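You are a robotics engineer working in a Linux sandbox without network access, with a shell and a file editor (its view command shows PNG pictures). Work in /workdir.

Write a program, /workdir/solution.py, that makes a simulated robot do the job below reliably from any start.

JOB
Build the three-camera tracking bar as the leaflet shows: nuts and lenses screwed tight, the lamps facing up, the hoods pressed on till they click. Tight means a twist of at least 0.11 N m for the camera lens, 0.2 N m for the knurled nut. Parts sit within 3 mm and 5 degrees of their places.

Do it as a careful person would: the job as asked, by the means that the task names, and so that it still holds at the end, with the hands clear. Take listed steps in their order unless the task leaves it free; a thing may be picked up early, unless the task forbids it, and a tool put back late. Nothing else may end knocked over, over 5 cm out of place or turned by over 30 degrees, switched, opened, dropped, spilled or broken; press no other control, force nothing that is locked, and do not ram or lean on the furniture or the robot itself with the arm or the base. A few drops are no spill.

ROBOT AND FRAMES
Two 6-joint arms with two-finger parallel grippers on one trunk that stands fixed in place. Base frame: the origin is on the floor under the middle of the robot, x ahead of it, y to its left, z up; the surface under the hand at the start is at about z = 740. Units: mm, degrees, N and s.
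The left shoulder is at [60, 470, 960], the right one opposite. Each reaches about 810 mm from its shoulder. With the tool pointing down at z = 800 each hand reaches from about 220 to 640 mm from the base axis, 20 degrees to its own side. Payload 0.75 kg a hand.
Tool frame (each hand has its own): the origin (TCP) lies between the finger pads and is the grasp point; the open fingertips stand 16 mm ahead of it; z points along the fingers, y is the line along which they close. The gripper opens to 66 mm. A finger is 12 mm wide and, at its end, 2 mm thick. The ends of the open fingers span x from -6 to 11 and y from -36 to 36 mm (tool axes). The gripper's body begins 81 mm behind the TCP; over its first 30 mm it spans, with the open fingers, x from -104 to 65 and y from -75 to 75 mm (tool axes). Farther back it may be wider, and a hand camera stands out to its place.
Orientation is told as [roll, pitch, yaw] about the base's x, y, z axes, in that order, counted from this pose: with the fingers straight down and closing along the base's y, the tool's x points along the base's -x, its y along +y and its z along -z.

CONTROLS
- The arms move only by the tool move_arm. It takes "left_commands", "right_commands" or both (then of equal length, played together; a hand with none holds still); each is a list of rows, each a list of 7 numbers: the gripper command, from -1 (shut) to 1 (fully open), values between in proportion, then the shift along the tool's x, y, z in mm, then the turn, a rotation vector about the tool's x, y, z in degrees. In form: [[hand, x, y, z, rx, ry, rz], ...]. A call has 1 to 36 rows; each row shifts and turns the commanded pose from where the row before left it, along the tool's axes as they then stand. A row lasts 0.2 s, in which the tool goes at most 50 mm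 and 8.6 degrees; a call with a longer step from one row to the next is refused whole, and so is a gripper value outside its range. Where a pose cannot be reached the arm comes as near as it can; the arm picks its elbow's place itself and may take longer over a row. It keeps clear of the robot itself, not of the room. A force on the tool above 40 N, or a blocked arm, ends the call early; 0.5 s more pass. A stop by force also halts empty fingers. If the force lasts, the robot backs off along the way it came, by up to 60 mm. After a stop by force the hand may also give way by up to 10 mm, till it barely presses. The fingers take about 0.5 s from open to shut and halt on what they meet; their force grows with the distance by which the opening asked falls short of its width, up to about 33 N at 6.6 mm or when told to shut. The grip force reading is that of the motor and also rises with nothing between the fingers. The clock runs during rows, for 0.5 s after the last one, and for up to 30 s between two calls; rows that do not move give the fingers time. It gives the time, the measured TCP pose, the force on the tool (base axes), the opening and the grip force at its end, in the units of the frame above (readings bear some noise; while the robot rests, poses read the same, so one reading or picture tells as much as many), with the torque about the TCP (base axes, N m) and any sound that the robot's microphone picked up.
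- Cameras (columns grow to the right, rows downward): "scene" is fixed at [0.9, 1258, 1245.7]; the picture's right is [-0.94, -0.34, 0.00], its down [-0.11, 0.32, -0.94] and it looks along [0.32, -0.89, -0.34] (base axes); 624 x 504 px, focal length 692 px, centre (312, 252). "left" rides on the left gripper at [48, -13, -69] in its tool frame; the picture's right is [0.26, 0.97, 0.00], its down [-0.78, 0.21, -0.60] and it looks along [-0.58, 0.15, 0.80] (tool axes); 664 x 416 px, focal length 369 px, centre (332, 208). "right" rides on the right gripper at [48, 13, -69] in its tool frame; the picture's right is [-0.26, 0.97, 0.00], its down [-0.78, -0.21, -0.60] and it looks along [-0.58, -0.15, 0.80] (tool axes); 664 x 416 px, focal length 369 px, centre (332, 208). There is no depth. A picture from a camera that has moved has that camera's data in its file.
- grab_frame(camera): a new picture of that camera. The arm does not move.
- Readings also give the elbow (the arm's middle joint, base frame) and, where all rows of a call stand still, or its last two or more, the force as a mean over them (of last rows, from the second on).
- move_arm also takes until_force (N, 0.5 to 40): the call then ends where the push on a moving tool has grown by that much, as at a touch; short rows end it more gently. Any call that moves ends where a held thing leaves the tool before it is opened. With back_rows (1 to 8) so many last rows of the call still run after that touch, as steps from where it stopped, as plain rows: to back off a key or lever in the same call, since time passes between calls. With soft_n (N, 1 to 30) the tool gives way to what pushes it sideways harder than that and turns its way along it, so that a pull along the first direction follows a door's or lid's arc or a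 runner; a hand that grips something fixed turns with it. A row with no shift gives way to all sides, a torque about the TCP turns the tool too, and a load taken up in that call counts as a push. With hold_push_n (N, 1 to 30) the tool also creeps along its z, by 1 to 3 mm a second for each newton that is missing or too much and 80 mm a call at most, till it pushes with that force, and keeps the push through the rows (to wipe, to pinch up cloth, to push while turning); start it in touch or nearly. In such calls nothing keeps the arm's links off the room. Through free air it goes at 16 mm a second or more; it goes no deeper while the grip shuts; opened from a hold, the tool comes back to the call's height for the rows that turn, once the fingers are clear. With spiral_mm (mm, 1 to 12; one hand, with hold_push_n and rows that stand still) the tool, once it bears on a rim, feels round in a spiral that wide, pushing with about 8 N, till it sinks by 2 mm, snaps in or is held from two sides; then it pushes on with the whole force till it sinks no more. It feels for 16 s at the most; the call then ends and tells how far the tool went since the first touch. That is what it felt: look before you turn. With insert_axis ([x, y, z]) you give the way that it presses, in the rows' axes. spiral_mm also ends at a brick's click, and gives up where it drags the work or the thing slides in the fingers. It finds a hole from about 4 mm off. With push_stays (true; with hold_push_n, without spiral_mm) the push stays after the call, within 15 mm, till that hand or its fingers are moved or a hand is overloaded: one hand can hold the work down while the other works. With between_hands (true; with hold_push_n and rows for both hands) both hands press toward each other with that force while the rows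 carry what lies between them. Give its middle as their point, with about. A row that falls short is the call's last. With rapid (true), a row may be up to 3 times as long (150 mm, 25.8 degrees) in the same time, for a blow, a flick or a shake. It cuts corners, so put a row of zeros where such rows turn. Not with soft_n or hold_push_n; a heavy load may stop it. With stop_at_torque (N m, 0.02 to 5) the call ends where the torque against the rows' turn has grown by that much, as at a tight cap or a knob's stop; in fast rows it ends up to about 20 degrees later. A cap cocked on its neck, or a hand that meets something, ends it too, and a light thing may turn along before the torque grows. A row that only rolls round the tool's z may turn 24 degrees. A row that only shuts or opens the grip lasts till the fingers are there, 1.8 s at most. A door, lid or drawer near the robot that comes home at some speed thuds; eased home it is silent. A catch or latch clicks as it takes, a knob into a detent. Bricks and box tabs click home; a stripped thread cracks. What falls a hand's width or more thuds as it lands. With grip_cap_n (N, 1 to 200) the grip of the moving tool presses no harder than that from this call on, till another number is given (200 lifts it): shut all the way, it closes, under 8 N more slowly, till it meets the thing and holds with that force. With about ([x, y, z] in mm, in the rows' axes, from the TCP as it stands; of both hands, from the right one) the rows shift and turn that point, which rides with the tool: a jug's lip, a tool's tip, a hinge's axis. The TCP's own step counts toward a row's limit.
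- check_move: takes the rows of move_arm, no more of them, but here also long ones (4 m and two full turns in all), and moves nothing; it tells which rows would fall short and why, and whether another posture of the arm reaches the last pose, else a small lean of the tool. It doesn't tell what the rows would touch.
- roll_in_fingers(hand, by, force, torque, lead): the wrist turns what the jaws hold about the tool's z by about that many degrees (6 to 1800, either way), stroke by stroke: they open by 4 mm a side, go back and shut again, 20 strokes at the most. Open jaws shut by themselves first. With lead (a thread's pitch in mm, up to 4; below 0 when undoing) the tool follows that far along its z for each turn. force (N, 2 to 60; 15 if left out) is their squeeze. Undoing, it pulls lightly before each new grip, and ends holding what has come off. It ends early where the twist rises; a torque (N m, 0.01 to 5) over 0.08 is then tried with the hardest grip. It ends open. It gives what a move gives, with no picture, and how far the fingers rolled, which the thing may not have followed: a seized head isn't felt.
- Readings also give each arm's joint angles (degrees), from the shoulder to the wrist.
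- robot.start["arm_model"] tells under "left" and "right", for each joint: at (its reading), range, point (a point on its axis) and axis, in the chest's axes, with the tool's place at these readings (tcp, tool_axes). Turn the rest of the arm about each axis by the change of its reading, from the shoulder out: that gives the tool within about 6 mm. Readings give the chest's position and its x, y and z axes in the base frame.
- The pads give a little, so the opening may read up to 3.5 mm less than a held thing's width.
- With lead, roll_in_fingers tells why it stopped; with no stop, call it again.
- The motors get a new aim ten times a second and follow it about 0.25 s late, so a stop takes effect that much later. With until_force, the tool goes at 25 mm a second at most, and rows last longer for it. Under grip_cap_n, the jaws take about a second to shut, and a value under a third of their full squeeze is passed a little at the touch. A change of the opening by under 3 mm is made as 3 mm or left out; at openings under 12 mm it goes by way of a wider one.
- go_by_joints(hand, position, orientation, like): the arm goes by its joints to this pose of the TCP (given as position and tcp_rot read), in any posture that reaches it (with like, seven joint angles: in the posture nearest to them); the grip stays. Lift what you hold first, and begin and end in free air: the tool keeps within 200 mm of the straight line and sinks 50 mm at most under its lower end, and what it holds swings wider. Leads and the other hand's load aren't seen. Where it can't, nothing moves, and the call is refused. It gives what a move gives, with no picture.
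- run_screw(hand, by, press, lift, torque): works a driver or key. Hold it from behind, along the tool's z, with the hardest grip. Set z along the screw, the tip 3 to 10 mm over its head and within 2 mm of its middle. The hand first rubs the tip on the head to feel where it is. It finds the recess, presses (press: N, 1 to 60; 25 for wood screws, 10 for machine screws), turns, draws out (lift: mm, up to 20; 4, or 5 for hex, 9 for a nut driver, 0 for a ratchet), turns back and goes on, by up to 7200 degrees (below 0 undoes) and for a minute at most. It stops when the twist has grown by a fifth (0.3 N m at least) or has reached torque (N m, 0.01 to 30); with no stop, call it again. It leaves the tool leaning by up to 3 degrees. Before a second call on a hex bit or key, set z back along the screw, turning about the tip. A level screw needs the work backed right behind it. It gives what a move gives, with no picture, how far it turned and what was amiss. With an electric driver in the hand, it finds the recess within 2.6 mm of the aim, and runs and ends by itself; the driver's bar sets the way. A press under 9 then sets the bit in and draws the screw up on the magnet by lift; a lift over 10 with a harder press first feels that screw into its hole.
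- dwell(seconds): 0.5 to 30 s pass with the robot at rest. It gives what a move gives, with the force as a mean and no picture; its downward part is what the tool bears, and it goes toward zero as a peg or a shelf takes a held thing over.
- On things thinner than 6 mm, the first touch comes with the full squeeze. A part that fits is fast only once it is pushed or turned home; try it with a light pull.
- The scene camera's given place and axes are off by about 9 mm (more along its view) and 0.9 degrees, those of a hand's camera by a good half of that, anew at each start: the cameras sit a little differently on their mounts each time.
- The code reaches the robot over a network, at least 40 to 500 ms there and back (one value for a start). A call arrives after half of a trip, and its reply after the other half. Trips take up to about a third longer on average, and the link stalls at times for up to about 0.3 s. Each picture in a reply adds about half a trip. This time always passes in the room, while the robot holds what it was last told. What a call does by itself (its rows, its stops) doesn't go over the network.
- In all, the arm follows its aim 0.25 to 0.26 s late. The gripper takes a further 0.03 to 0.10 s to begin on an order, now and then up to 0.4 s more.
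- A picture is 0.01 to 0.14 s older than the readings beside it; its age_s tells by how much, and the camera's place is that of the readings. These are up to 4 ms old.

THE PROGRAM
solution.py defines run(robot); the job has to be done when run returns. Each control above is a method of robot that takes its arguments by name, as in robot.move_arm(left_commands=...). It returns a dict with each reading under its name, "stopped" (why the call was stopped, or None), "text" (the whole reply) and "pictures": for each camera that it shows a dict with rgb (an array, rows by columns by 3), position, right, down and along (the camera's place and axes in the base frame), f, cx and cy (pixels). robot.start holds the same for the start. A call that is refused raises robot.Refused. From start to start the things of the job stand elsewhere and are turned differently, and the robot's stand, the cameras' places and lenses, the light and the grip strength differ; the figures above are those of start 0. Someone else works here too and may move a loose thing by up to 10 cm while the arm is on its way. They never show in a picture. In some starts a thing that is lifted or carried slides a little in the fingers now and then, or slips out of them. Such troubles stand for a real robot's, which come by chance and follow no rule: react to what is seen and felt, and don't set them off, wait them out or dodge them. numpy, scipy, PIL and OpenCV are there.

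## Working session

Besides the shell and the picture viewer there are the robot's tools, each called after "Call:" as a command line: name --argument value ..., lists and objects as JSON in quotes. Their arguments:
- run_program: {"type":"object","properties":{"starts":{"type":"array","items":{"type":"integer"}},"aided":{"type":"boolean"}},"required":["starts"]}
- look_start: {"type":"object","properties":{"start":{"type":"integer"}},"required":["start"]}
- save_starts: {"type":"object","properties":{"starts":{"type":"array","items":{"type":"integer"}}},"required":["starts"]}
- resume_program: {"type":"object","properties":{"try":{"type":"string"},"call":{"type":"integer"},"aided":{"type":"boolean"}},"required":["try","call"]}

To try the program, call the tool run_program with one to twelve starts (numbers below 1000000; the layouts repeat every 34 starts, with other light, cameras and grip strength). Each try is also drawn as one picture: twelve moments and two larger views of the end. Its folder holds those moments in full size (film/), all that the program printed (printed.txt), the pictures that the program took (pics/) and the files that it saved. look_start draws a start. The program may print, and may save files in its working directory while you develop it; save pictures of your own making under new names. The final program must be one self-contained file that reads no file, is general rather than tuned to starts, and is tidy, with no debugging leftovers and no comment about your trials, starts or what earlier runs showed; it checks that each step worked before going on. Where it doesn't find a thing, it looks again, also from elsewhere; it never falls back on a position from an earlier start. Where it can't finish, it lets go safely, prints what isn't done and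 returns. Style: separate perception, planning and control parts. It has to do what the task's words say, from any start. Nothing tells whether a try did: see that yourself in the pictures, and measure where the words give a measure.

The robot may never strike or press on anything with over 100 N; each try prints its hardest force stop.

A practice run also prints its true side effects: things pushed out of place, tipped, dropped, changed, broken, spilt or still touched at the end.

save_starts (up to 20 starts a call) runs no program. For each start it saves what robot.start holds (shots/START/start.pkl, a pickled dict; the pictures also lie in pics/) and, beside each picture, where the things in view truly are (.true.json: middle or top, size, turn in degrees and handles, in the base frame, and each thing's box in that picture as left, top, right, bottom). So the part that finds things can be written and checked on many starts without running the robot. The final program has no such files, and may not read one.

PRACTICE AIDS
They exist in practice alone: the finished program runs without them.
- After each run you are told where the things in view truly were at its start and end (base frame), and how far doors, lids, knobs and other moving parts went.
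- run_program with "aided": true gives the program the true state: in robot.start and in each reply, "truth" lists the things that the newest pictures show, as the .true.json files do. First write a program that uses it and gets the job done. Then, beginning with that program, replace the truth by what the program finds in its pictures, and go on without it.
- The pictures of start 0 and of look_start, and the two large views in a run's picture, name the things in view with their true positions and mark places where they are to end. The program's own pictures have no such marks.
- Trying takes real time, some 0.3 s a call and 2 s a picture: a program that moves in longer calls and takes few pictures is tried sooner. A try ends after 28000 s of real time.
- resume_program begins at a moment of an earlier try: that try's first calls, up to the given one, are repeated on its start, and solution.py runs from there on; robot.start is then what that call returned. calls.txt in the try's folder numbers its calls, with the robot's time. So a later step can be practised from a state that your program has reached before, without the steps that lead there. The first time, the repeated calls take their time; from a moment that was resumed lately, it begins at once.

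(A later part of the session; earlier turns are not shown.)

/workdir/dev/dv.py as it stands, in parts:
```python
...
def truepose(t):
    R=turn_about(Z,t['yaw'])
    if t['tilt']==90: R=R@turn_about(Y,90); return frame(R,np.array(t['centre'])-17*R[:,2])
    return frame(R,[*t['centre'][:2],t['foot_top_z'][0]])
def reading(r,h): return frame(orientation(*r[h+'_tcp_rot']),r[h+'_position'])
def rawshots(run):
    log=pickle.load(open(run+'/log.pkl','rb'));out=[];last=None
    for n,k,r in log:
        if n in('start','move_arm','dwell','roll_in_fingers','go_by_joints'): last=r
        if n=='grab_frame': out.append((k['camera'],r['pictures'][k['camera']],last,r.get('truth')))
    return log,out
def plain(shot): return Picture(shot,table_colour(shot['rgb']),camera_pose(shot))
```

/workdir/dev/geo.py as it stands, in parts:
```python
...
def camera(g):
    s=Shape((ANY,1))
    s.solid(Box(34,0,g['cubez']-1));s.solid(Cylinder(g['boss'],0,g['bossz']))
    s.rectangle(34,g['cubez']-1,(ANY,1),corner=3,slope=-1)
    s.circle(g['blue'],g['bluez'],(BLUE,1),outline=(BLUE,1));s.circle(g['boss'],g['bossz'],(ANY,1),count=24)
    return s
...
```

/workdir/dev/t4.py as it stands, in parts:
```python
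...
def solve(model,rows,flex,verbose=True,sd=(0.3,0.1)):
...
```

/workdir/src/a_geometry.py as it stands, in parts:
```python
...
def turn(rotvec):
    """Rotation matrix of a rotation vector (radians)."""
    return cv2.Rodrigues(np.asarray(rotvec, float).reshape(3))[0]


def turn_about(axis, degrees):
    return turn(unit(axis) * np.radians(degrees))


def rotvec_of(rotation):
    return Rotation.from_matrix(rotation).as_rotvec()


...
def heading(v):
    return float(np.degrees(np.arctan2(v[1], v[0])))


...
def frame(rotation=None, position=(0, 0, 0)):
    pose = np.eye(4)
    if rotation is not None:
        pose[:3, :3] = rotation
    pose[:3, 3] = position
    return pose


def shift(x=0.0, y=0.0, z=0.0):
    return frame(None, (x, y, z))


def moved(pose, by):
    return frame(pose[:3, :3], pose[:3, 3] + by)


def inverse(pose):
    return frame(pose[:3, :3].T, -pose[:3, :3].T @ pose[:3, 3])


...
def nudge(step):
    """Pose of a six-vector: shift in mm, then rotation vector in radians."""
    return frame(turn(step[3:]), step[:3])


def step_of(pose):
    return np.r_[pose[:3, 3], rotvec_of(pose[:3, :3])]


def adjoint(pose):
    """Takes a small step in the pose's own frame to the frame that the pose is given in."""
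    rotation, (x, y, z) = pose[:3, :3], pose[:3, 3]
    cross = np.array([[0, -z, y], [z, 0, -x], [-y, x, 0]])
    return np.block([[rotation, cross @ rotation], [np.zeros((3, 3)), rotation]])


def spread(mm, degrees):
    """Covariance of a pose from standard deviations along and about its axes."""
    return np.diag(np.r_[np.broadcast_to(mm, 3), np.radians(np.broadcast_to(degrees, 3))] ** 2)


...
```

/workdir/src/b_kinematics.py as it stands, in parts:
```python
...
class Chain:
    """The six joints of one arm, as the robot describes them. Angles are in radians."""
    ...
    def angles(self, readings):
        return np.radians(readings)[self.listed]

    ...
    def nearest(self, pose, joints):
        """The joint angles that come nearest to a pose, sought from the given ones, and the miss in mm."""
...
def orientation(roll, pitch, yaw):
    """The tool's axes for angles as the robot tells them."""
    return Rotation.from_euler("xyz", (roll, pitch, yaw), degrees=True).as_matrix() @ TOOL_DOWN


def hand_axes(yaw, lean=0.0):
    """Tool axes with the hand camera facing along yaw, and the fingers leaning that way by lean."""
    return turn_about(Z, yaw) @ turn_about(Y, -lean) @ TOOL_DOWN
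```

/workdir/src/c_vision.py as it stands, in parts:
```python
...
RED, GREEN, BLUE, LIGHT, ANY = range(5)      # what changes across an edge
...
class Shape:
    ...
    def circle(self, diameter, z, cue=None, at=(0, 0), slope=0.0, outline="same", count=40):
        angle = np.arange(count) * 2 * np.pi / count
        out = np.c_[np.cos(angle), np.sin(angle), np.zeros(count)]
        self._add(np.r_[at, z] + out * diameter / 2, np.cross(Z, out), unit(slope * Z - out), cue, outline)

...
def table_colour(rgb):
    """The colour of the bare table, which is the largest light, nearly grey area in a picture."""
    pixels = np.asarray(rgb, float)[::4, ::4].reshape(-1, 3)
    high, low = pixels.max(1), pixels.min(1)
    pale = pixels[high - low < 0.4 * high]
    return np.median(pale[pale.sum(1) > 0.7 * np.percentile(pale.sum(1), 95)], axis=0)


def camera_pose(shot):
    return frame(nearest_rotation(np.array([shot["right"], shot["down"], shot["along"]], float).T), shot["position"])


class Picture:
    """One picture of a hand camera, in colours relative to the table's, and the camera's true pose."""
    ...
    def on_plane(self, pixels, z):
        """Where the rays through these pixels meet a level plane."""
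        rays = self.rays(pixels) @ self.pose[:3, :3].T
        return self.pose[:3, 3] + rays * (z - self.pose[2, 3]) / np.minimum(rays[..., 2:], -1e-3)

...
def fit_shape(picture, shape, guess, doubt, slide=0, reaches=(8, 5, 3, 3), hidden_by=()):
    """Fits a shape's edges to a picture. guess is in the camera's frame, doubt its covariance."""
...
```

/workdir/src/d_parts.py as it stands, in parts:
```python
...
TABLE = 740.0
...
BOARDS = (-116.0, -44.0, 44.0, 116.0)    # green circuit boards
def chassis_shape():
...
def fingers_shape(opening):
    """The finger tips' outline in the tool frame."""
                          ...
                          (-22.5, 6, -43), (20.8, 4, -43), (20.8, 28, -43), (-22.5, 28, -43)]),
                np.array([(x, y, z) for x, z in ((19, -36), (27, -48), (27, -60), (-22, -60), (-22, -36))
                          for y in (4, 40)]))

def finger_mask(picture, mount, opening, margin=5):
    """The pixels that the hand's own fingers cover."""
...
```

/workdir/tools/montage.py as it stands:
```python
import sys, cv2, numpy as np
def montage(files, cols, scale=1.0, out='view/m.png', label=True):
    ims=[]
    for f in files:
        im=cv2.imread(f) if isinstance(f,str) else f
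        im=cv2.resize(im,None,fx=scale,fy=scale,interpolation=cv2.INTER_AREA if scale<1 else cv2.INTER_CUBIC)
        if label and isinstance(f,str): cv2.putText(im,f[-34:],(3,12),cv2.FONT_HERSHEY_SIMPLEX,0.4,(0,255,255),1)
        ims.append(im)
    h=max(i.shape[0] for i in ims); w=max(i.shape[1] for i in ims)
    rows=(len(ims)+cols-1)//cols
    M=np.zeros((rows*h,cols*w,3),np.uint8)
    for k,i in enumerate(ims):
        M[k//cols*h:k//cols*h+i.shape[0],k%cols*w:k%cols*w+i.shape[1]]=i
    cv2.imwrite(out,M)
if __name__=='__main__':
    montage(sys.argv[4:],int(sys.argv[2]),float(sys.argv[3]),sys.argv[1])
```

View /workdir/view/m.png

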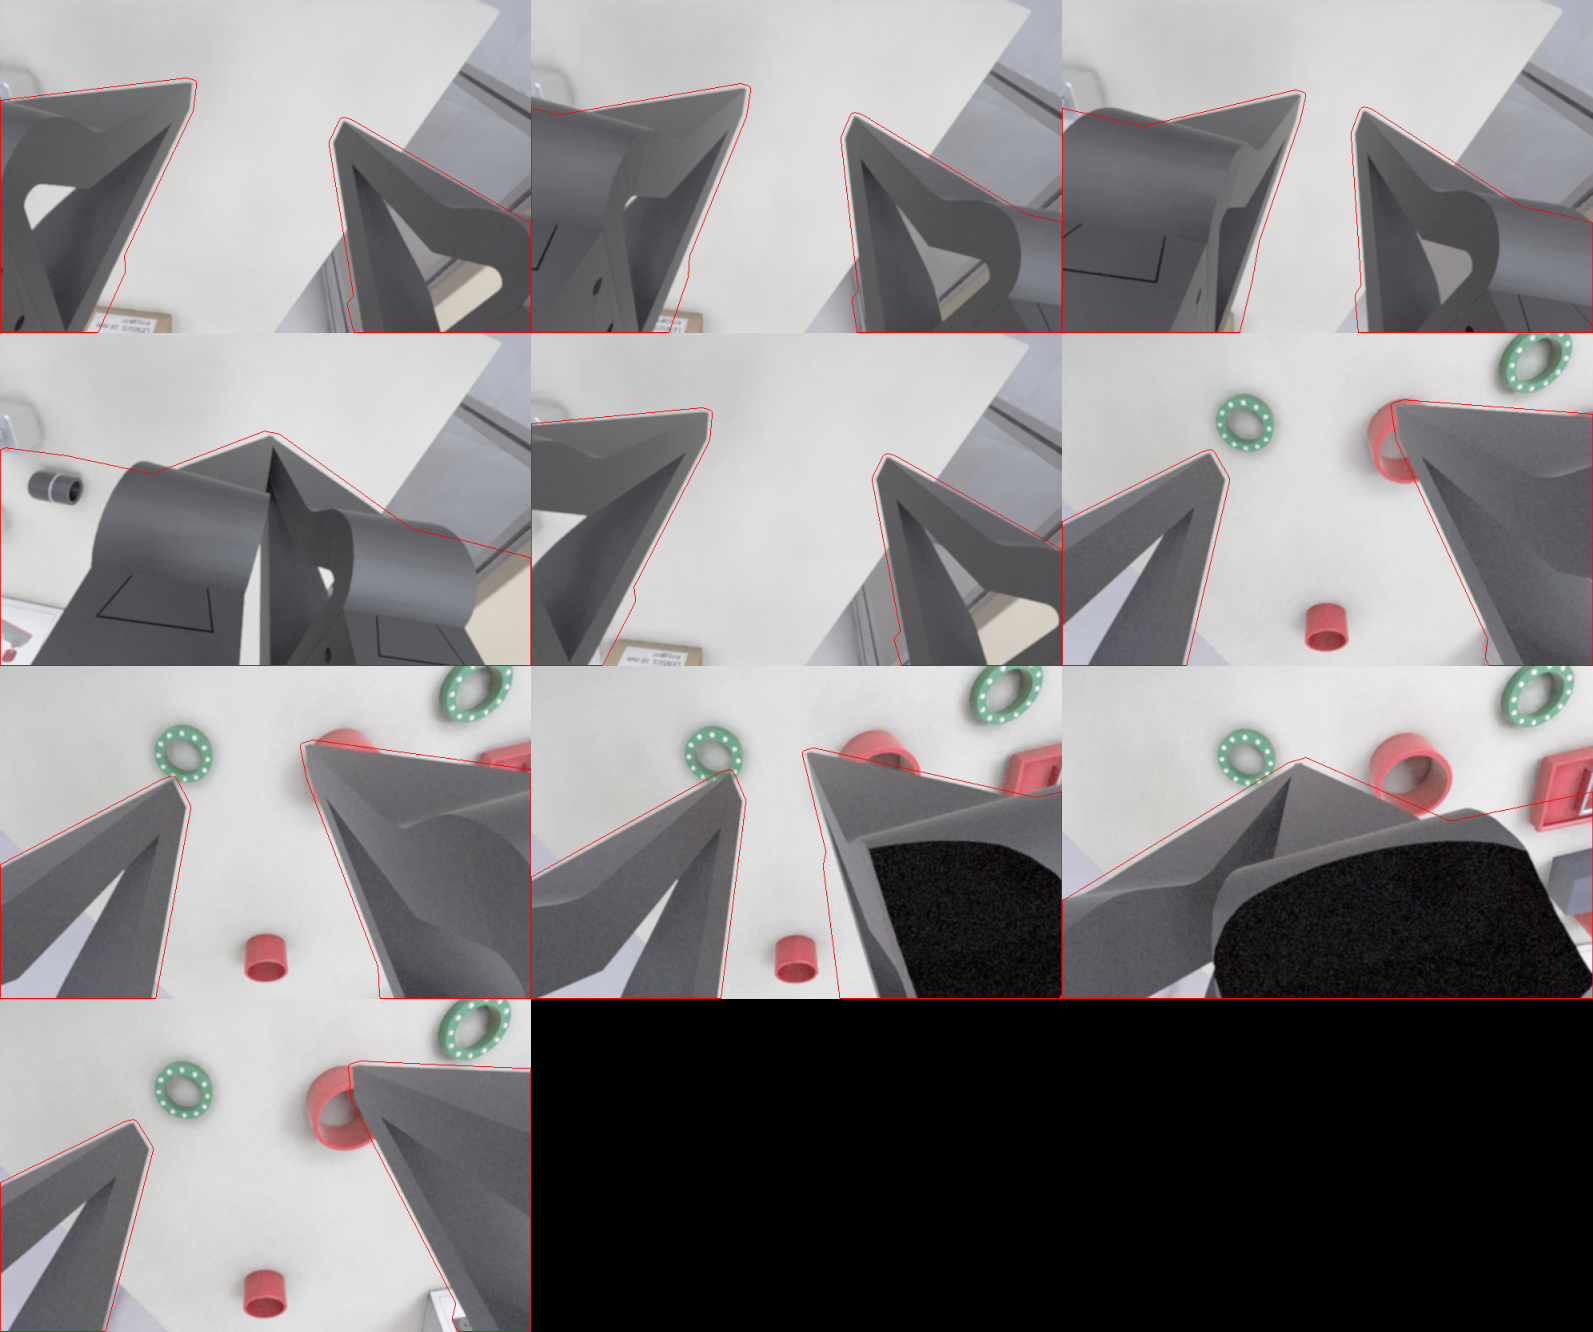

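```bash
cd /workdir; sed -i 's/((19, -36), (27, -48), (27, -60), (-22, -60), (-22, -36))/((20, -36), (28.5, -47), (28.5, -60), (-20, -60), (-20, -36))/; s/for y in (4, 40)\]/for y in (5, 32)]/' src/d_parts.py
cat > src/e_finding.py <<'E'
from b_kinematics import *
from d_parts import *
import itertools
# ======================================================================================
# Perception: finding things in a picture
# ======================================================================================

CHASSIS_SHAPE = chassis_shape()


def blobs(mask, least=12):
    """Middle, area and mask of each connected patch."""
    count, labels, stats, middles = cv2.connectedComponentsWithStats(mask.astype(np.uint8))
    return [(middles[i], stats[i, cv2.CC_STAT_AREA], labels == i) for i in range(1, count)
            if stats[i, cv2.CC_STAT_AREA] >= least]


def surroundings(patch, width):
    return (cv2.dilate(patch.astype(np.uint8), np.ones((2 * width + 1,) * 2)) > 0) & ~patch


def find_chassis(picture):
    """Fits the bare chassis from pairs of its green boards; needs only a rough camera pose."""
    red, eye = picture.channels[RED] > 0.15, picture.pose[:3, 3]
    boards = [picture.on_plane(middle, TABLE + 8)
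              for middle, _, patch in blobs((picture.channels[GREEN] > 0.08) & picture.free, 40)
              if red[surroundings(patch, 5)].mean() > 0.2]
    fits = []
    for a, b in itertools.combinations(sorted(boards, key=lambda point: point[1]), 2):
        for first, second in zip(BOARDS, BOARDS[1:]):
            scale = (second - first) / np.linalg.norm(b - a)
            if 0.8 < scale < 1.25:
                guess = frame(turn_about(Z, heading(b - a)), eye + scale * (a - eye)) @ shift(-first, 0, -8)
                fits.append(fit_shape(picture, CHASSIS_SHAPE, inverse(picture.pose) @ guess,
                                      spread(15, 5), reaches=(14, 9, 5, 3, 3)))
    fits = [fit for fit in fits if fit.support > 0.75 and fit.count > 150]
    return max(fits, key=lambda fit: fit.support ** 3 * fit.count, default=None)


def find_fingers(picture, mount, opening):
    """Fits the finger tips, which tells how the camera really sits on the hand."""
    doubt = adjoint(mount) @ spread((4, 4, 8), 0.3) @ adjoint(mount).T
    fit = fit_shape(picture, fingers_shape(opening), inverse(mount), doubt, reaches=(60, 40, 25, 12, 6, 3, 3))
    return fit if fit.support > 0.8 else None


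def misfit(fit, pose, noise):
    """How far a pose in the camera's frame is from a fit, in standard deviations."""
    covariance = np.linalg.inv(4 * fit.information + 1e-6 * np.eye(6)) + noise
    return np.linalg.solve(np.linalg.cholesky(covariance), step_of(inverse(fit.pose) @ pose))


class Calibration:
    """What an arm's readings leave out: each joint's offset and the camera's true place on the hand."""

    def __init__(self, chain, given_mount):
        self.chain, self.given_mount = chain, given_mount
        self.finger_fits, self.sightings = [], []
        self.set(np.zeros(12))

    DOUBT = np.r_[np.radians([1.2, 0.8, 0.8, 3, 1.5, 4]), 4, 4, 8, np.radians([0.35] * 3)]

    def set(self, values):
        self.values, self.offsets, self.mount = values, values[:6], self.given_mount @ nudge(values[6:])

    def tool(self, joints):
        return self.chain.pose(joints + self.offsets)

    def misfits(self, places):
        """All misfits of this arm's pictures, with the chassis at these places."""
        found = [self.values / self.DOUBT]
        found += [misfit(fit, inverse(self.mount), spread(0.3, 0.1)) for fit in self.finger_fits]
        for joints, fit, place in self.sightings:
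            lever = adjoint(inverse(self.mount @ fit.pose))
            seen = inverse(self.tool(joints) @ self.mount) @ places[place]
            found.append(misfit(fit, seen, lever @ spread(0.7, 0.25) @ lever.T))
        return np.concatenate(found)


def on_table(x, y, yaw):
    return frame(turn_about(Z, yaw), (x, y, TABLE))


def calibrate(calibrations):
    """Adjusts the arms' calibrations together, so that all their views of the chassis agree."""
    starts = {}
    for calibration in calibrations:
        for joints, fit, place in calibration.sightings:
            pose = calibration.tool(joints) @ calibration.mount @ fit.pose
            starts[place] = (*pose[:2, 3], heading(pose[:3, 0]))
    scale = np.r_[np.tile(Calibration.DOUBT, len(calibrations)), np.ones(3 * len(starts))]

    def misfits(values):
        own, shared = np.split(values * scale, [12 * len(calibrations)])
        places = {place: on_table(*value) for place, value in zip(starts, shared.reshape(-1, 3))}
        for calibration, value in zip(calibrations, own.reshape(-1, 12)):
            calibration.set(value)
        return np.concatenate([calibration.misfits(places) for calibration in calibrations])

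    values = np.concatenate([calibration.values for calibration in calibrations] + list(starts.values())) / scale
    return misfits(optimize.least_squares(misfits, values, loss="soft_l1", f_scale=2.0, max_nfev=20).x)
E
cat > dev/u2.py <<'E'
from dv import *
from e_finding import *
for s in range(1,7):
    log,S=rawshots(f'runs/006_start{s}');st=log[0][2];C={};data={}
    for h in('left','right'):
        ch=Chain(st['arm_model'][h],frame(np.array(st['chest axes']).T,st['chest position']))
        nom=inverse(reading(st,h))@camera_pose(st['pictures'][h]);c=C[h]=Calibration(ch,nom);SS=[x for x in S if x[0]==h]
        ff=[find_fingers(plain(x[1]),nom,66) for x in SS[:24:3]+SS[-1:]];print(s,h,'fingers',sum(f is not None for f in ff),np.std([inverse(f.pose)[:3,3] for f in ff if f],0),end=' ')
        c.finger_fits=[f for f in ff[-1:] if f];calibrate([c]);t=time.time();data[h]=[]
        for _,shot,last,tr in SS[:24]:
            q=ch.nearest(camera_pose(shot)@inverse(nom),ch.angles(last[h+'_joint angles']))[0]
            pic=Picture(shot,table_colour(shot['rgb']),c.tool(q)@c.mount);pic.free=~finger_mask(pic,c.mount,66);f=find_chassis(pic)
            if f: data[h].append((q,f,0))
        print('found',len(data[h]),'t',round((time.time()-t)/24,2),'minsup',round(min(f.support for _,f,_ in data[h]),2))
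    tr=truepose([t for t in st['truth'] if 'chassis' in t['name']][0])
    for n in(4,24):
        for h in C: C[h].sightings=data[h][:n]
        t=time.time();r=calibrate(list(C.values()));print('  n',n,'t',round(time.time()-t,1),'rms',round(r.std(),2))
        for h,c in C.items():
            P=[c.tool(q)@c.mount@f.pose for q,f,_ in data[h]];E=np.array([[*(p[:3,3]-tr[:3,3]),*np.degrees(p[:2,2])] for p in P]);print('    ',h,np.degrees(c.offsets),'mean',E.mean(0),'sd',E.std(0))
E
python dev/u2.py
```

```text
1 left fingers 7 [0.02 0.02 0.09] found 23 t 0.2 minsup 0.93
1 right fingers 7 [0.01 0.04 0.08] found 23 t 0.2 minsup 0.9
  n 4 t 0.5 rms 0.47
     left [ 0.24  0.11 -0.04 -0.83 -0.39  0.78] mean [-0.1   0.76  0.62  0.11  0.06] sd [0.98 0.91 0.81 0.29 0.19]
     right [-0.38  0.06  0.41  1.02 -0.78 -0.56] mean [-0.27  1.22 -0.21 -0.14 -0.08] sd [0.56 0.91 0.58 0.51 0.22]
  n 24 t 1.6 rms 0.53
     left [ 0.49  0.21 -0.07 -1.12 -0.31  1.02] mean [-0.33 -0.39  0.04 -0.14  0.  ] sd [0.47 0.53 0.49 0.24 0.13]
     right [-0.55 -0.03  0.53  1.2  -0.53 -0.8 ] mean [-0.44 -0.45 -0.09 -0.09 -0.  ] sd [0.31 0.39 0.51 0.48 0.13]
2 left fingers 7 [0.04 0.05 0.09] found 23 t 0.21 minsup 0.89
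2 right fingers 8 [0.03 0.03 0.08] found 23 t 0.21 minsup 0.89
  n 4 t 1.1 rms 0.5
     left [-0.54  0.12  0.19  0.6   0.05 -7.73] mean [ 1.4   2.91 -0.03 -0.14 -0.03] sd [0.65 0.53 0.49 0.2  0.1 ]
     right [-1.49  0.22 -0.3   4.47  0.04 -1.32] mean [ 1.26  2.93 -0.21 -0.14  0.09] sd [0.61 0.72 0.48 0.29 0.18]
  n 24 t 1.9 rms 0.52
     left [-0.45  0.17  0.11  0.64  0.18 -7.66] mean [ 0.6   2.07 -0.13 -0.06 -0.04] sd [0.44 0.33 0.46 0.22 0.09]
     right [-1.5   0.1  -0.14  4.44  0.21 -1.28] mean [ 0.67  2.08  0.02 -0.13  0.04] sd [0.51 0.48 0.47 0.28 0.14]
3 left fingers 3 [0.01 0.03 0.06] found 23 t 0.2 minsup 0.96
3 right fingers 9 [0.02 0.05 0.05] found 22 t 0.21 minsup 0.76
  n 4 t 1.1 rms 2.28
     left [ 0.83  0.28  0.2  -2.44 -0.31  0.08] mean [-1.51  1.98  0.15 -0.11  0.03] sd [0.52 0.55 0.33 0.29 0.15]
     right [ 1.54  0.07  0.11 -1.89 -1.6  -4.4 ] mean [-1.57 -5.18 -0.03 -0.36  0.23] sd [ 1.73 33.18  2.56  1.51  0.21]
  n 24 t 1.9 rms 11.77
     left [ 0.47  0.46 -0.08 -2.36 -0.17 -0.25] mean [ 1.23  3.6   0.07 -0.13  0.01] sd [0.26 0.31 0.31 0.27 0.14]
     right [ 1.35  0.45 -0.32 -1.82 -1.77 -4.63] mean [ 1.35 -3.54 -0.39 -0.54 -0.01] sd [ 1.65 33.28  2.59  1.51  0.18]
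4 left fingers 9 [0.04 0.12 0.04] found 22 t 0.24 minsup 0.86
4 right fingers 9 [0.06 0.07 0.06] found 24 t 0.23 minsup 0.8
  n 4 t 0.9 rms 0.56
     left [-0.53  0.36 -0.24  0.27 -0.21  2.72] mean [ 5.87  0.77  0.2  -0.15  0.07] sd [0.82 0.78 0.78 0.73 0.12]
     right [ 0.77  0.39 -0.09 -1.01 -2.86 -0.73] mean [ 6.65  1.25 -1.14 -0.68 -0.16] sd [1.38 0.56 2.93 1.66 0.31]
  n 24 t 1.8 rms 1.33
     left [-0.68  0.27 -0.09  0.33 -0.06  2.73] mean [5.48 2.66 0.04 0.02 0.03] sd [0.5  0.53 0.64 0.71 0.13]
     right [ 0.88  0.65 -0.63 -0.95 -2.44 -0.8 ] mean [ 5.9   2.79 -0.62 -0.56 -0.09] sd [1.38 0.5  2.91 1.66 0.32]
5 left fingers 8 [0.05 0.07 0.15] found 23 t 0.17 minsup 0.82
5 right fingers 9 [0.07 0.04 0.14] found 23 t 0.22 minsup 0.92
  n 4 t 0.9 rms 0.66
     left [ 0.36  0.21  0.08 -1.29  1.12 -0.91] mean [-3.97  0.72 -0.29 -0.21 -0.08] sd [1.59 0.48 3.   0.81 0.76]
     right [ 1.82  0.57 -0.17 -4.09 -0.14  1.75] mean [-4.02  0.13 -0.19  0.15  0.08] sd [0.93 0.79 0.75 0.31 0.17]
  n 24 t 1.9 rms 0.73
     left [ 0.34  0.44 -0.28 -1.2   1.49 -0.73] mean [-3.93  0.08 -0.59 -0.06 -0.13] sd [1.29 0.34 2.97 0.8  0.75]
     right [ 1.68  0.48  0.02 -3.94 -0.19  1.33] mean [-4.16  0.02  0.01  0.1  -0.03] sd [0.43 0.35 0.52 0.31 0.1 ]
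6 left fingers 8 [0.06 0.05 0.08] found 21 t 0.23 minsup 0.88
6 right fingers 9 [0.02 0.06 0.06] found 21 t 0.27 minsup 0.92
  n 4 t 0.7 rms 0.5
     left [-1.47 -0.15  0.68  2.78  0.21 -0.95] mean [-0.82  8.85 -0.34 -0.02 -0.03] sd [ 1.09 34.21  0.59  0.43  0.22]
     right [-0.3   0.19  0.26  1.01 -0.71  2.92] mean [-0.19  2.05  0.18  0.16  0.02] sd [0.42 0.51 0.36 0.36 0.14]
  n 24 t 2.0 rms 11.86
     left [-1.3  -0.32  0.9   2.71  0.48 -0.58] mean [-2.53  9.35 -0.13 -0.03 -0.06] sd [ 0.87 34.01  0.58  0.43  0.16]
     right [-0.22 -0.13  0.89  1.1  -0.95  2.76] mean [-2.42  1.87  0.01  0.1  -0.02] sd [0.42 0.29 0.36 0.36 0.09]
```

```bash
cd /workdir; cat > src/g_arm.py <<'E'
from e_finding import *
# ======================================================================================
# Control: the arms
# ======================================================================================

FULL_OPENING = 66.0
ROW_SHIFT, ROW_TURN, ROWS_PER_CALL = 46.0, 8.0, 36
FRICTION_BAND = np.radians([0.40, 0.72, 0.62, 0.3, 0.35, 0.38])    # how far each joint trails its aim


class Setback(Exception):
    """A step did not go as planned; the job looks again and tries anew."""


def eased(length):
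    """Fractions of a way that takes length rows at full speed, with a gentle start and end."""
    count = max(2, int(np.ceil(length)) + 3)
    speeds = np.minimum(np.minimum(np.arange(count) + 1.0, np.arange(count, 0, -1) - 0.5) / 2.5, 1.0)
    return np.cumsum(speeds) / speeds.sum()


def between(a, b, part):
    return frame(a[:3, :3] @ turn(part * rotvec_of(a[:3, :3].T @ b[:3, :3])), a[:3, 3] + part * (b[:3, 3] - a[:3, 3]))


def rows_between(a, b, speed=ROW_SHIFT, swing=ROW_TURN):
    step = step_of(inverse(a) @ b)
    return max(np.linalg.norm(step[:3]) / speed, np.degrees(np.linalg.norm(step[3:])) / swing)


class Arm:
    """One arm with its hand and camera. Poses are true poses: the calibration is applied here.

    A joint only moves once its aim leads it by more than its friction band, so every move is
    planned in joint angles, and each joint's aim is put ahead by that band.
    """

    def __init__(self, rig, side):
        start = rig.robot.start
        self.rig, self.side, self.sign = rig, side, 1 if side == "left" else -1
        self.chain = Chain(start["arm_model"][side], frame(np.transpose(start["chest axes"]), start["chest position"]))
        self.read(start)
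        shot = start["pictures"][side]
        self.calibration = Calibration(self.chain, inverse(self.chain.pose(self.joints)) @ camera_pose(shot))
        self.table_colours = [table_colour(shot["rgb"])]
        self.aim, self.band, self.grip = self.joints, FRICTION_BAND.copy(), self.opening

    def read(self, reply):
        told = frame(orientation(*reply[self.side + "_tcp_rot"]), reply[self.side + "_position"])
        self.joints = self.chain.nearest(told, self.chain.angles(reply[self.side + "_joint angles"]))[0]
        self.opening = reply[self.side + "_opening"]
        self.force = np.array(reply[self.side + "_ft_force"])

    @property
    def pose(self):
        return self.calibration.tool(self.joints)

    def posture(self, pose):
        joints = self.chain.posture(pose)
        return None if joints is None else joints - self.calibration.offsets

    def joints_for(self, pose, near):
        return self.chain.nearest(pose, near + self.calibration.offsets)[0] - self.calibration.offsets

    def look(self):
        shot = self.rig.robot.grab_frame(camera=self.side)["pictures"][self.side]
        calibration = self.calibration
        self.joints = self.chain.nearest(camera_pose(shot) @ inverse(calibration.given_mount), self.joints)[0]
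        if len(self.table_colours) < 12:
            self.table_colours.append(table_colour(shot["rgb"]))
        picture = Picture(shot, np.median(self.table_colours, axis=0), self.pose @ calibration.mount)
        picture.free = ~finger_mask(picture, calibration.mount, self.opening)
        return picture

    # Paths are lists of joint angles, one for each row.

    def line(self, *poses, speed=ROW_SHIFT, swing=ROW_TURN):
        path, start = [self.joints], self.pose
        for goal in poses:
            for part in eased(rows_between(start, goal, speed, swing)):
                path.append(self.joints_for(between(start, goal, part), path[-1]))
            start = goal
        return path[1:]

    def arc(self, start, goal):
        marks = [self.chain.pose(start + part * (goal - start)) for part in np.linspace(0, 1, 9)]
        length = 8 * max(rows_between(a, b) for a, b in zip(marks, marks[1:]))
        return [start + part * (goal - start) for part in eased(length)]

    def aims(self, path):
        """The aims that draw the joints along a path against their friction."""
        lead, passed, aims = np.clip(self.aim - self.joints, -self.band, self.band), self.joints, []
        for joints in path:
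            moves = np.abs(joints - passed) > np.radians(0.03)
            lead, passed = np.where(moves, np.sign(joints - passed) * self.band, lead), np.where(moves, joints, passed)
            aims.append(joints + lead)
        return aims

    def rows(self, aims):
        rows, before = [], self.chain.pose(self.aim)
        for aim in aims:
            pose = self.chain.pose(aim)
            count = int(rows_between(before, pose, 49, 8.5)) + 1
            for part in range(count):
                step = step_of(inverse(between(before, pose, part / count)) @ between(before, pose, (part + 1) / count))
                rows.append([self.grip / FULL_OPENING * 2 - 1, *step[:3], *np.degrees(step[3:])])
            before = pose
        return np.array(rows).tolist()

    def follow(self, path, rest=1, **options):
        return self.rig.follow({self: path}, rest, **options)

    def arrive(self):
        """In free air a joint is never farther from its aim than its band."""
        self.aim = self.joints + np.clip(self.aim - self.joints, -self.band, self.band)

    def glide(self, *poses, speed=ROW_SHIFT, swing=ROW_TURN, rest=1):
        """Moves the tool along straight lines through free air."""
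        self.follow(self.line(*poses, speed=speed, swing=swing), rest)
        self.arrive()

    def settle(self, pose, within=0.5, tries=5):
        """Brings the tool onto a nearby pose in small corrections; returns what is left in mm."""
        goal = self.joints_for(pose, self.joints)
        for _ in range(tries):
            if self.miss(pose) < within:
                break
            before = self.joints
            self.follow([before + part * (goal - before) for part in eased(rows_between(self.pose, pose, 5, 2) - 1)], 2)
            short = (goal - self.joints) * np.sign(goal - before)
            turned = np.abs(goal - before) > np.radians(0.03)
            self.band = np.clip(self.band + turned * short / 4, 0.5 * FRICTION_BAND, 1.8 * FRICTION_BAND)
            self.arrive()
        return self.miss(pose)

    def miss(self, pose):
        step = step_of(inverse(self.pose) @ pose)
        return float(np.linalg.norm(step * (1, 1, 0.5, 60, 60, 60)))

    def set_grip(self, opening, rest=3, **options):
        self.grip = float(np.clip(opening, 0, FULL_OPENING))
        return self.rig.play({self: [self.aim] * rest}, **options)


class Rig:
    """The robot with both of its arms."""

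    def __init__(self, robot):
        self.robot = robot
        self.left, self.right = self.arms = Arm(self, "left"), Arm(self, "right")

    def call(self, control, **arguments):
        reply = getattr(self.robot, control)(**arguments)
        for arm in self.arms:
            arm.read(reply)
        return reply

    def play(self, aims, **options):
        """Sends the arms through lists of aims together."""
        rows = {arm: arm.rows(aims[arm]) for arm in aims}
        length = max(map(len, rows.values()))
        for arm in rows:
            rows[arm] += [rows[arm][-1][:1] + [0.0] * 6] * (length - len(rows[arm]))
            arm.aim = aims[arm][-1]
        for first in range(0, length, ROWS_PER_CALL):
            commands = {arm.side + "_commands": rows[arm][first:first + ROWS_PER_CALL] for arm in rows}
            reply = self.call("move_arm", **commands, **options)
            if reply["stopped"]:
                break
        return reply

    def follow(self, paths, rest=1, **options):
        return self.play({arm: arm.aims(path + path[-1:] * rest) for arm, path in paths.items()}, **options)
E
cat >> dev/dv.py <<'E'
class Rec:
    def __init__(s,robot): s.r=robot;s.start=robot.start;s.Refused=robot.Refused;s.log=[('start',{},robot.start)];s.truth=robot.start.get('truth');s.t=0
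    def __getattr__(s,n):
        def f(**k):
            r=getattr(s.r,n)(**k);s.log.append((n,k,r));s.t=r.get('t',s.t)
            if r.get('truth'): s.truth=r['truth']
            return r
        return f
    def note(s,*a): s.log.append(('note',{},a))
    def save(s): pickle.dump(s.log,open('log.pkl','wb'))
_f=None
def say(*a):
    global _f
    _f=_f or open('out.txt','w');print(*a,file=_f,flush=True)
E
cat > solution.py <<'E'
import sys; sys.path.insert(0,'/workdir/dev')
from dv import *
from g_arm import *
def run(robot):
    robot=Rec(robot);rig=Rig(robot);rng=np.random.default_rng(0)
    try:
        L,R=rig.arms
        R.follow(R.arc(R.joints,R.posture(frame(hand_axes(0),(300,-420,960)))));R.arrive()
        for P in([370,160,850],[370,0,850],[300,400,830]):
            T=frame(hand_axes(0),P);L.follow(L.arc(L.joints,L.posture(T)));say('arc',step_of(inverse(T)@L.pose)[:3]);L.arrive()
            for k in range(6):
                G=T@nudge(np.r_[rng.uniform(-4,4,3),rng.uniform(-.02,.02,3)]);n=len(robot.log)
                for i in range(4):
                    m=L.settle(G,.4,1);say('  ',k,round(m,2),np.degrees(L.joints-L.joints_for(G,L.joints)))
                    if m<.4:break
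                D=moved(L.pose,-15*Z);L.glide(D,speed=4,rest=2);say('   down',step_of(inverse(D)@L.pose)[:3],'band',np.degrees(L.band))
    finally: robot.save()
E
```

```text
(no output)
```

Call:
run_program --starts '[1]' --aided true

```text
start 1: the program crashed; ended at 0 s after 1 calls; force stops 0; side effects: none; picture: runs/010_start1/film.png
truly, at the start (base frame, mm): tracker chassis middle [430.0, -24.0, 770.0], turned -91.0 degrees; tracker cover middle [533.0, 4.0, 758.0], turned 93.0 degrees; tracker camera middle [294.0, 303.0, 758.0], turned 65.0 degrees; lamp ring middle [340.0, -247.0, 745.0], turned -158.0 degrees; tracker camera middle [685.0, 316.0, 758.0], turned 69.0 degrees; lamp ring middle [290.0, -92.0, 745.0], turned 21.0 degrees; tracker camera middle [514.0, 350.0, 758.0], turned 76.0 degrees; lamp ring middle [329.0, -458.0, 745.0], turned 159.0 degrees; camera lens middle [348.0, 163.0, 754.0], turned -177.0 degrees; lens hood middle [621.0, -133.0, 758.0], turned 94.0 degrees; camera lens middle [397.0, 375.0, 754.0], turned -71.0 degrees; lens hood middle [603.0, -469.0, 758.0], turned -46.0 degrees; camera lens middle [402.0, 238.0, 754.0], turned -166.0 degrees; lens hood middle [370.0, -343.0, 758.0], turned -180.0 degrees; knurled nut middle [327.0, 28.0, 748.0], turned 32.0 degrees; knurled nut middle [604.0, 140.0, 748.0], turned -89.0 degrees
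truly, at the end (base frame, mm): tracker chassis middle [430.0, -24.0, 770.0], turned -91.0 degrees; tracker cover middle [533.0, 4.0, 758.0], turned 93.0 degrees; tracker camera middle [294.0, 303.0, 758.0], turned 65.0 degrees; lamp ring middle [340.0, -247.0, 745.0], turned -158.0 degrees; tracker camera middle [685.0, 316.0, 758.0], turned 69.0 degrees; lamp ring middle [290.0, -92.0, 745.0], turned 21.0 degrees; tracker camera middle [514.0, 350.0, 758.0], turned 76.0 degrees; lamp ring middle [329.0, -458.0, 745.0], turned 159.0 degrees; camera lens middle [348.0, 163.0, 754.0], turned -177.0 degrees; lens hood middle [621.0, -133.0, 758.0], turned 94.0 degrees; camera lens middle [397.0, 375.0, 754.0], turned -71.0 degrees; lens hood middle [603.0, -469.0, 758.0], turned -46.0 degrees; camera lens middle [402.0, 238.0, 754.0], turned -166.0 degrees; lens hood middle [370.0, -343.0, 758.0], turned -180.0 degrees; knurled nut middle [327.0, 28.0, 748.0], turned 32.0 degrees; knurled nut middle [604.0, 140.0, 748.0], turned -89.0 degrees
Traceback (most recent call last):
  File "solution.py", line 8, in run
    R.follow(R.arc(R.joints,R.posture(frame(hand_axes(0),(300,-420,960)))));R.arrive()
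    ~~~~~~~~^^^^^^^^^^^^^^^^^^^^^^^^^^^^^^^^^^^^^^^^^^^^^^^^^^^^^^^^^^^^^^^
  File "/workdir/src/g_arm.py", line 111, in follow
    return self.rig.follow({self: path}, rest, **options)
           ~~~~~~~~~~~~~~~^^^^^^^^^^^^^^^^^^^^^^^^^^^^^^^
  File "/workdir/src/g_arm.py", line 173, in follow
    return self.play({arm: arm.aims(path + path[-1:] * rest) for arm, path in paths.items()}, **options)
           ~~~~~~~~~^^^^^^^^^^^^^^^^^^^^^^^^^^^^^^^^^^^^^^^^^^^^^^^^^^^^^^^^^^^^^^^^^^^^^^^^^^^^^^^^^^^^
  File "/workdir/src/g_arm.py", line 167, in play
    reply = self.call("move_arm", **commands, **options)
  File "/workdir/src/g_arm.py", line 153, in call
    reply = getattr(self.robot, control)(**arguments)
  File "/workdir/dev/dv.py", line 27, in f
    r=getattr(s.r,n)(**k);s.log.append((n,k,r));s.t=r.get('t',s.t)
Refused: 1.003030303030303 is not a number from -1 to 1
```

```bash
cd /workdir; cat $(ls -d runs/* | tail -1)/out.txt
```

```text
cat: runs/010_start1/out.txt: No such file or directory
```

```bash
cd /workdir; sed -i 's/FRICTION_BAND.copy(), self.opening/FRICTION_BAND.copy(), FULL_OPENING/' src/g_arm.py
```

```text
(no output)
```

Call:
run_program --starts '[1]' --aided true

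```text
start 1: the program ran to its end; ended at 178 s after 93 calls; force stops 0; side effects: none; picture: runs/011_start1/film.png
truly, at the start (base frame, mm): tracker chassis middle [430.0, -24.0, 770.0], turned -91.0 degrees; tracker cover middle [533.0, 4.0, 758.0], turned 93.0 degrees; tracker camera middle [294.0, 303.0, 758.0], turned 65.0 degrees; lamp ring middle [340.0, -247.0, 745.0], turned -158.0 degrees; tracker camera middle [685.0, 316.0, 758.0], turned 69.0 degrees; lamp ring middle [290.0, -92.0, 745.0], turned 21.0 degrees; tracker camera middle [514.0, 350.0, 758.0], turned 76.0 degrees; lamp ring middle [329.0, -458.0, 745.0], turned 159.0 degrees; camera lens middle [348.0, 163.0, 754.0], turned -177.0 degrees; lens hood middle [621.0, -133.0, 758.0], turned 94.0 degrees; camera lens middle [397.0, 375.0, 754.0], turned -71.0 degrees; lens hood middle [603.0, -469.0, 758.0], turned -46.0 degrees; camera lens middle [402.0, 238.0, 754.0], turned -166.0 degrees; lens hood middle [370.0, -343.0, 758.0], turned -180.0 degrees; knurled nut middle [327.0, 28.0, 748.0], turned 32.0 degrees; knurled nut middle [604.0, 140.0, 748.0], turned -89.0 degrees
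truly, at the end (base frame, mm): tracker chassis middle [430.0, -24.0, 770.0], turned -91.0 degrees; tracker cover middle [533.0, 4.0, 758.0], turned 93.0 degrees; tracker camera middle [294.0, 303.0, 758.0], turned 65.0 degrees; lamp ring middle [340.0, -247.0, 745.0], turned -158.0 degrees; tracker camera middle [685.0, 316.0, 758.0], turned 69.0 degrees; lamp ring middle [290.0, -92.0, 745.0], turned 21.0 degrees; tracker camera middle [514.0, 350.0, 758.0], turned 76.0 degrees; lamp ring middle [329.0, -458.0, 745.0], turned 159.0 degrees; camera lens middle [348.0, 163.0, 754.0], turned -177.0 degrees; camera lens middle [397.0, 375.0, 754.0], turned -71.0 degrees; lens hood middle [603.0, -469.0, 758.0], turned -46.0 degrees; camera lens middle [402.0, 238.0, 754.0], turned -166.0 degrees; lens hood middle [370.0, -343.0, 758.0], turned -180.0 degrees; knurled nut middle [327.0, 28.0, 748.0], turned 32.0 degrees; knurled nut middle [604.0, 140.0, 748.0], turned -89.0 degrees
```

```bash
cd /workdir; cat $(ls -d runs/* | tail -1)/out.txt
```

```text
arc [2.1 0.6 3.6]
   0 1.24 [ 0.01  0.29 -0.16 -0.28  0.2  -0.22]
   0 1.86 [ 0.23  0.26  0.18 -0.25 -0.24  0.49]
   0 0.78 [-0.09 -0.01 -0.06  0.23 -0.02  0.34]
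   0 2.67 [ 0.05 -0.07  0.4  -0.03  0.08 -0.1 ]
   down [-0.32 -0.22  0.89] band [0.36 0.71 0.42 0.23 0.24 0.26]
   1 1.23 [-0.04  0.29  0.03  0.07 -0.14 -0.11]
   1 1.09 [ 0.14 -0.31  0.14 -0.19  0.    0.1 ]
   1 0.76 [-0.09 -0.11 -0.14  0.22  0.29 -0.23]
   1 1.02 [-0.05  0.07 -0.02 -0.19 -0.08  0.11]
   down [ 0.4  -0.47  1.11] band [0.31 0.71 0.42 0.15 0.19 0.19]
   2 0.6 [ 0.04 -0.2   0.29  0.01 -0.28  0.13]
   2 1.03 [ 0.01 -0.04 -0.27  0.09  0.33 -0.14]
   2 0.96 [-0.01 -0.02 -0.15 -0.24  0.19  0.  ]
   2 1.13 [-0.02  0.09  0.3  -0.07 -0.52  0.11]
   down [ 0.21  0.41 -0.69] band [0.3  0.68 0.38 0.17 0.17 0.19]
   3 2.08 [-0.11  0.03  0.3   0.14 -0.02  0.05]
   3 1.47 [-0.    0.06 -0.43 -0.19  0.41  0.12]
   3 1.76 [ 0.02 -0.02 -0.26 -0.19  0.03  0.05]
   3 1.0 [ 0.07 -0.04 -0.09  0.13  0.16 -0.17]
   down [0.59 0.27 1.81] band [0.28 0.7  0.44 0.17 0.23 0.2 ]
   4 1.16 [ 0.08  0.27 -0.11  0.06  0.03 -0.1 ]
   4 0.73 [-0.06  0.15 -0.05 -0.02  0.03  0.  ]
   4 0.96 [-0.09 -0.18  0.05 -0.02 -0.02 -0.03]
   4 2.62 [ 0.2   0.2  -0.32 -0.27 -0.26  0.19]
   down [ 0.6  -0.31 -0.19] band [0.25 0.71 0.39 0.15 0.24 0.19]
   5 2.17 [ 0.07 -0.15  0.28 -0.14  0.19 -0.19]
   5 3.37 [ 0.08  0.16 -0.23  0.27 -0.53 -0.1 ]
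   5 1.04 [-0.01 -0.04  0.08  0.28  0.07 -0.08]
   5 1.97 [-0.    0.01 -0.27 -0.39  0.09  0.46]
   down [-0.5  0.3  0.2] band [0.25 0.62 0.31 0.15 0.2  0.19]
arc [-2.5  1.4  1.8]
   0 2.61 [ 0.02  0.78 -0.56 -0.32  0.15  0.18]
   0 1.87 [ 0.08  0.2  -0.1   0.25  0.14  0.12]
   0 0.36 [ 0.06 -0.2   0.41 -0.21 -0.37  0.  ]
   down [-0.5  -0.01  0.6 ] band [0.27 0.81 0.37 0.15 0.18 0.22]
   1 1.74 [-0.   -0.16 -0.17  0.03 -0.03 -0.03]
   1 4.24 [ 0.09  0.16  0.31 -0.06  0.57  0.09]
   1 1.25 [ 0.08  0.16 -0.25  0.11  0.16  0.04]
   1 1.57 [ 0.02 -0.12  0.05 -0.14 -0.4  -0.07]
   down [-0.94 -0.84 -2.17] band [0.3  0.74 0.31 0.15 0.17 0.19]
   2 1.33 [-0.    0.05  0.32  0.07 -0.21 -0.03]
   2 2.85 [-0.05  0.02 -0.54 -0.08 -0.02  0.05]
   2 1.17 [ 0.08  0.02 -0.44 -0.1   0.47  0.18]
   2 0.88 [ 0.06 -0.1   0.16 -0.02  0.05  0.05]
   down [0.35 1.08 1.82] band [0.29 0.74 0.38 0.18 0.25 0.25]
   3 3.34 [-0.03  0.47 -0.18 -0.13  0.68 -0.04]
   3 0.86 [ 0.   -0.    0.26 -0.04 -0.18 -0.02]
   3 1.13 [ 0.03 -0.04 -0.3  -0.    0.55 -0.  ]
   3 3.01 [ 0.07  0.1   0.41  0.39 -0.17  0.06]
   down [-0.1  -0.09  1.4 ] band [0.3  0.83 0.31 0.16 0.17 0.26]
   4 2.21 [ 0.    0.27 -0.06 -0.11  0.42  0.02]
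   4 0.63 [ 0.04 -0.19  0.32 -0.08 -0.44 -0.05]
   4 0.73 [-0.01 -0.06  0.21  0.01 -0.05 -0.12]
   4 0.75 [-0.03  0.26 -0.27  0.01  0.11 -0.14]
   down [-0.71 -1.09 -0.29] band [0.3  0.8  0.31 0.17 0.17 0.33]
   5 1.44 [-0.04 -0.01  0.28  0.05  0.01  0.12]
   5 0.65 [-0.01 -0.01  0.08 -0.15 -0.04 -0.11]
   5 0.89 [ 0.1  -0.02  0.03 -0.11 -0.21 -0.01]
   5 1.88 [-0.01  0.02 -0.11  0.53  0.21  0.07]
   down [-0.29  1.6   0.62] band [0.29 0.8  0.38 0.15 0.18 0.34]
arc [ 0.8 -2.  -1.1]
   0 2.57 [-0.23  0.21  0.33  0.56 -0.19 -0.92]
   0 1.74 [-0.19 -0.53  0.06 -0.08 -0.01 -0.3 ]
   0 1.12 [-0.09  0.07 -0.24  0.11  0.17  0.16]
   0 1.32 [-0.09 -0.41  0.26 -0.27 -0.41 -0.05]
   down [ 0.18 -0.7  -0.8 ] band [0.32 0.49 0.35 0.17 0.17 0.21]
   1 1.27 [ 0.23 -0.19  0.02 -0.15 -0.18  0.6 ]
   1 0.77 [-0.01 -0.03 -0.16  0.17  0.19 -0.09]
   1 0.77 [-0.21  0.23 -0.14  0.15  0.23 -0.27]
   1 0.73 [-0.01 -0.05  0.2  -0.26 -0.38  0.25]
   down [-0.2 -0.8  1.7] band [0.26 0.44 0.34 0.15 0.17 0.19]
   2 1.15 [ 0.25  0.39 -0.28 -0.38  0.55  0.57]
   2 2.08 [-0.33 -0.29  0.    0.45 -0.31 -0.48]
   2 0.96 [-0.19 -0.07  0.15 -0.01 -0.19 -0.37]
   2 1.25 [ 0.05 -0.08  0.19 -0.1  -0.01  0.15]
   down [-0.71 -0.6  -0.38] band [0.28 0.5  0.36 0.15 0.23 0.27]
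   3 1.0 [-0.2  -0.3   0.27  0.49 -0.12 -0.71]
   3 0.74 [-0.1  -0.12  0.    0.01 -0.08 -0.16]
   3 0.82 [ 0.36  0.12 -0.28 -0.42  0.42  0.84]
   3 1.16 [ 0.3   0.02 -0.03 -0.09 -0.08  0.32]
   down [0.1  0.41 0.5 ] band [0.28 0.43 0.43 0.18 0.17 0.27]
   4 0.76 [-0.07  0.14 -0.25 -0.01  0.26 -0.27]
   4 1.65 [ 0.01  0.02 -0.05 -0.06 -0.33  0.54]
   4 0.75 [ 0.19 -0.02 -0.01 -0.09 -0.02  0.55]
   4 0.83 [ 0.17 -0.18  0.13 -0.09 -0.01  0.32]
   down [-0.02  1.4  -0.02] band [0.3  0.47 0.38 0.22 0.18 0.42]
   5 1.22 [-0.31 -0.04  0.05  0.25 -0.22  0.18]
   5 0.96 [-0.11  0.14 -0.12 -0.08  0.14 -0.66]
   5 0.79 [-0.03  0.11 -0.06  0.37  0.03 -0.53]
   5 1.32 [ 0.42 -0.02 -0.01 -0.27  0.11  1.01]
   down [ 0.2 -0.   0.1] band [0.31 0.44 0.38 0.15 0.21 0.19]
```

```bash
cd /workdir; cat > solution.py <<'E'
import sys; sys.path.insert(0,'/workdir/dev')
from dv import *
from g_arm import *
def run(robot):
    robot=Rec(robot);rig=Rig(robot);out=[]
    L,R=rig.arms
    rig.follow({a:a.arc(a.joints,a.posture(frame(hand_axes(0),(370,a.sign*160,850)))) for a in rig.arms})
    def step(d,rows):
        rig.play({a:[a.aim+np.radians(d)*min(1,(k+1)/rows[0]) for k in range(sum(rows))] for a in rig.arms})
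        out.append((robot.t,[np.degrees(np.r_[a.aim,a.joints]) for a in rig.arms]))
    for d,n in((.1,22),(-.1,28),(.1,28)):
        for i in range(n): step(d*np.array([.7,1,1,.7,.7,.7]),(1,0))
    for i in range(12): step(-.3*np.array([.7,1,1,.7,.7,.7]),(1,0))
    for i in range(12): step(.3*np.array([.7,1,1,.7,.7,.7]),(4,0))
    pickle.dump(out,open('out.pkl','wb'))
E
cat > dev/plot.py <<'E'
import numpy as np,cv2
def plot(curves,w=520,h=260,title=''):
    im=np.full((h,w,3),255,np.uint8);X=np.concatenate([c[0] for c in curves]);Y=np.concatenate([c[1] for c in curves])
    x0,x1,y0,y1=X.min(),X.max()+1e-9,Y.min(),Y.max()+1e-9
    for c,col in zip(curves,[(200,0,0),(0,0,220),(0,150,0),(0,150,200),(150,0,150),(0,0,0)]*5):
        P=np.c_[40+(np.array(c[0])-x0)/(x1-x0)*(w-50),h-15-(np.array(c[1])-y0)/(y1-y0)*(h-30)].astype(np.int32)
        cv2.polylines(im,[P],False,col,1,cv2.LINE_AA)
        for p in P: cv2.circle(im,tuple(map(int,p)),2,col,-1)
    for t,p in((f'{y1:.2f}',(0,15)),(f'{y0:.2f}',(0,h-15)),(f'{x0:.2f}',(40,h-2)),(f'{x1:.2f}',(w-50,h-2)),(title,(60,12))): cv2.putText(im,t,p,0,.4,(0,0,0))
    return im
E
```

```text
(no output)
```

Call:
run_program --starts '[1]' --aided true

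```text
start 1: the program ran to its end; ended at 94 s after 103 calls; force stops 0; side effects: none; picture: runs/012_start1/film.png
truly, at the start (base frame, mm): tracker chassis middle [430.0, -24.0, 770.0], turned -91.0 degrees; tracker cover middle [533.0, 4.0, 758.0], turned 93.0 degrees; tracker camera middle [294.0, 303.0, 758.0], turned 65.0 degrees; lamp ring middle [340.0, -247.0, 745.0], turned -158.0 degrees; tracker camera middle [685.0, 316.0, 758.0], turned 69.0 degrees; lamp ring middle [290.0, -92.0, 745.0], turned 21.0 degrees; tracker camera middle [514.0, 350.0, 758.0], turned 76.0 degrees; lamp ring middle [329.0, -458.0, 745.0], turned 159.0 degrees; camera lens middle [348.0, 163.0, 754.0], turned -177.0 degrees; lens hood middle [621.0, -133.0, 758.0], turned 94.0 degrees; camera lens middle [397.0, 375.0, 754.0], turned -71.0 degrees; lens hood middle [603.0, -469.0, 758.0], turned -46.0 degrees; camera lens middle [402.0, 238.0, 754.0], turned -166.0 degrees; lens hood middle [370.0, -343.0, 758.0], turned -180.0 degrees; knurled nut middle [327.0, 28.0, 748.0], turned 32.0 degrees; knurled nut middle [604.0, 140.0, 748.0], turned -89.0 degrees
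truly, at the end (base frame, mm): tracker chassis middle [430.0, -24.0, 770.0], turned -91.0 degrees; tracker cover middle [533.0, 4.0, 758.0], turned 93.0 degrees; tracker camera middle [294.0, 303.0, 758.0], turned 65.0 degrees; lamp ring middle [340.0, -247.0, 745.0], turned -158.0 degrees; tracker camera middle [685.0, 316.0, 758.0], turned 69.0 degrees; lamp ring middle [290.0, -92.0, 745.0], turned 21.0 degrees; tracker camera middle [514.0, 350.0, 758.0], turned 76.0 degrees; lamp ring middle [329.0, -458.0, 745.0], turned 159.0 degrees; camera lens middle [348.0, 163.0, 754.0], turned -177.0 degrees; lens hood middle [621.0, -133.0, 758.0], turned 94.0 degrees; camera lens middle [397.0, 375.0, 754.0], turned -71.0 degrees; camera lens middle [402.0, 238.0, 754.0], turned -166.0 degrees; lens hood middle [370.0, -343.0, 758.0], turned -180.0 degrees; knurled nut middle [327.0, 28.0, 748.0], turned 32.0 degrees; knurled nut middle [604.0, 140.0, 748.0], turned -89.0 degrees
```

```bash
cd /workdir; python - <<'E'
import sys;sys.path[:0]=['dev']
from dv import *;from plot import plot
import glob
o=pickle.load(open(sorted(glob.glob('runs/*'))[-1]+'/out.pkl','rb'));A=np.array([x[1] for x in o]);n=np.arange(len(A))
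montage([plot([(n,A[:,a,j]),(n,A[:,a,6+j])],800,280,f'arm{a} j{j}') for j in range(6) for a in range(2)],2,1,'view/m.png')
E
```

```text
(no output)
```

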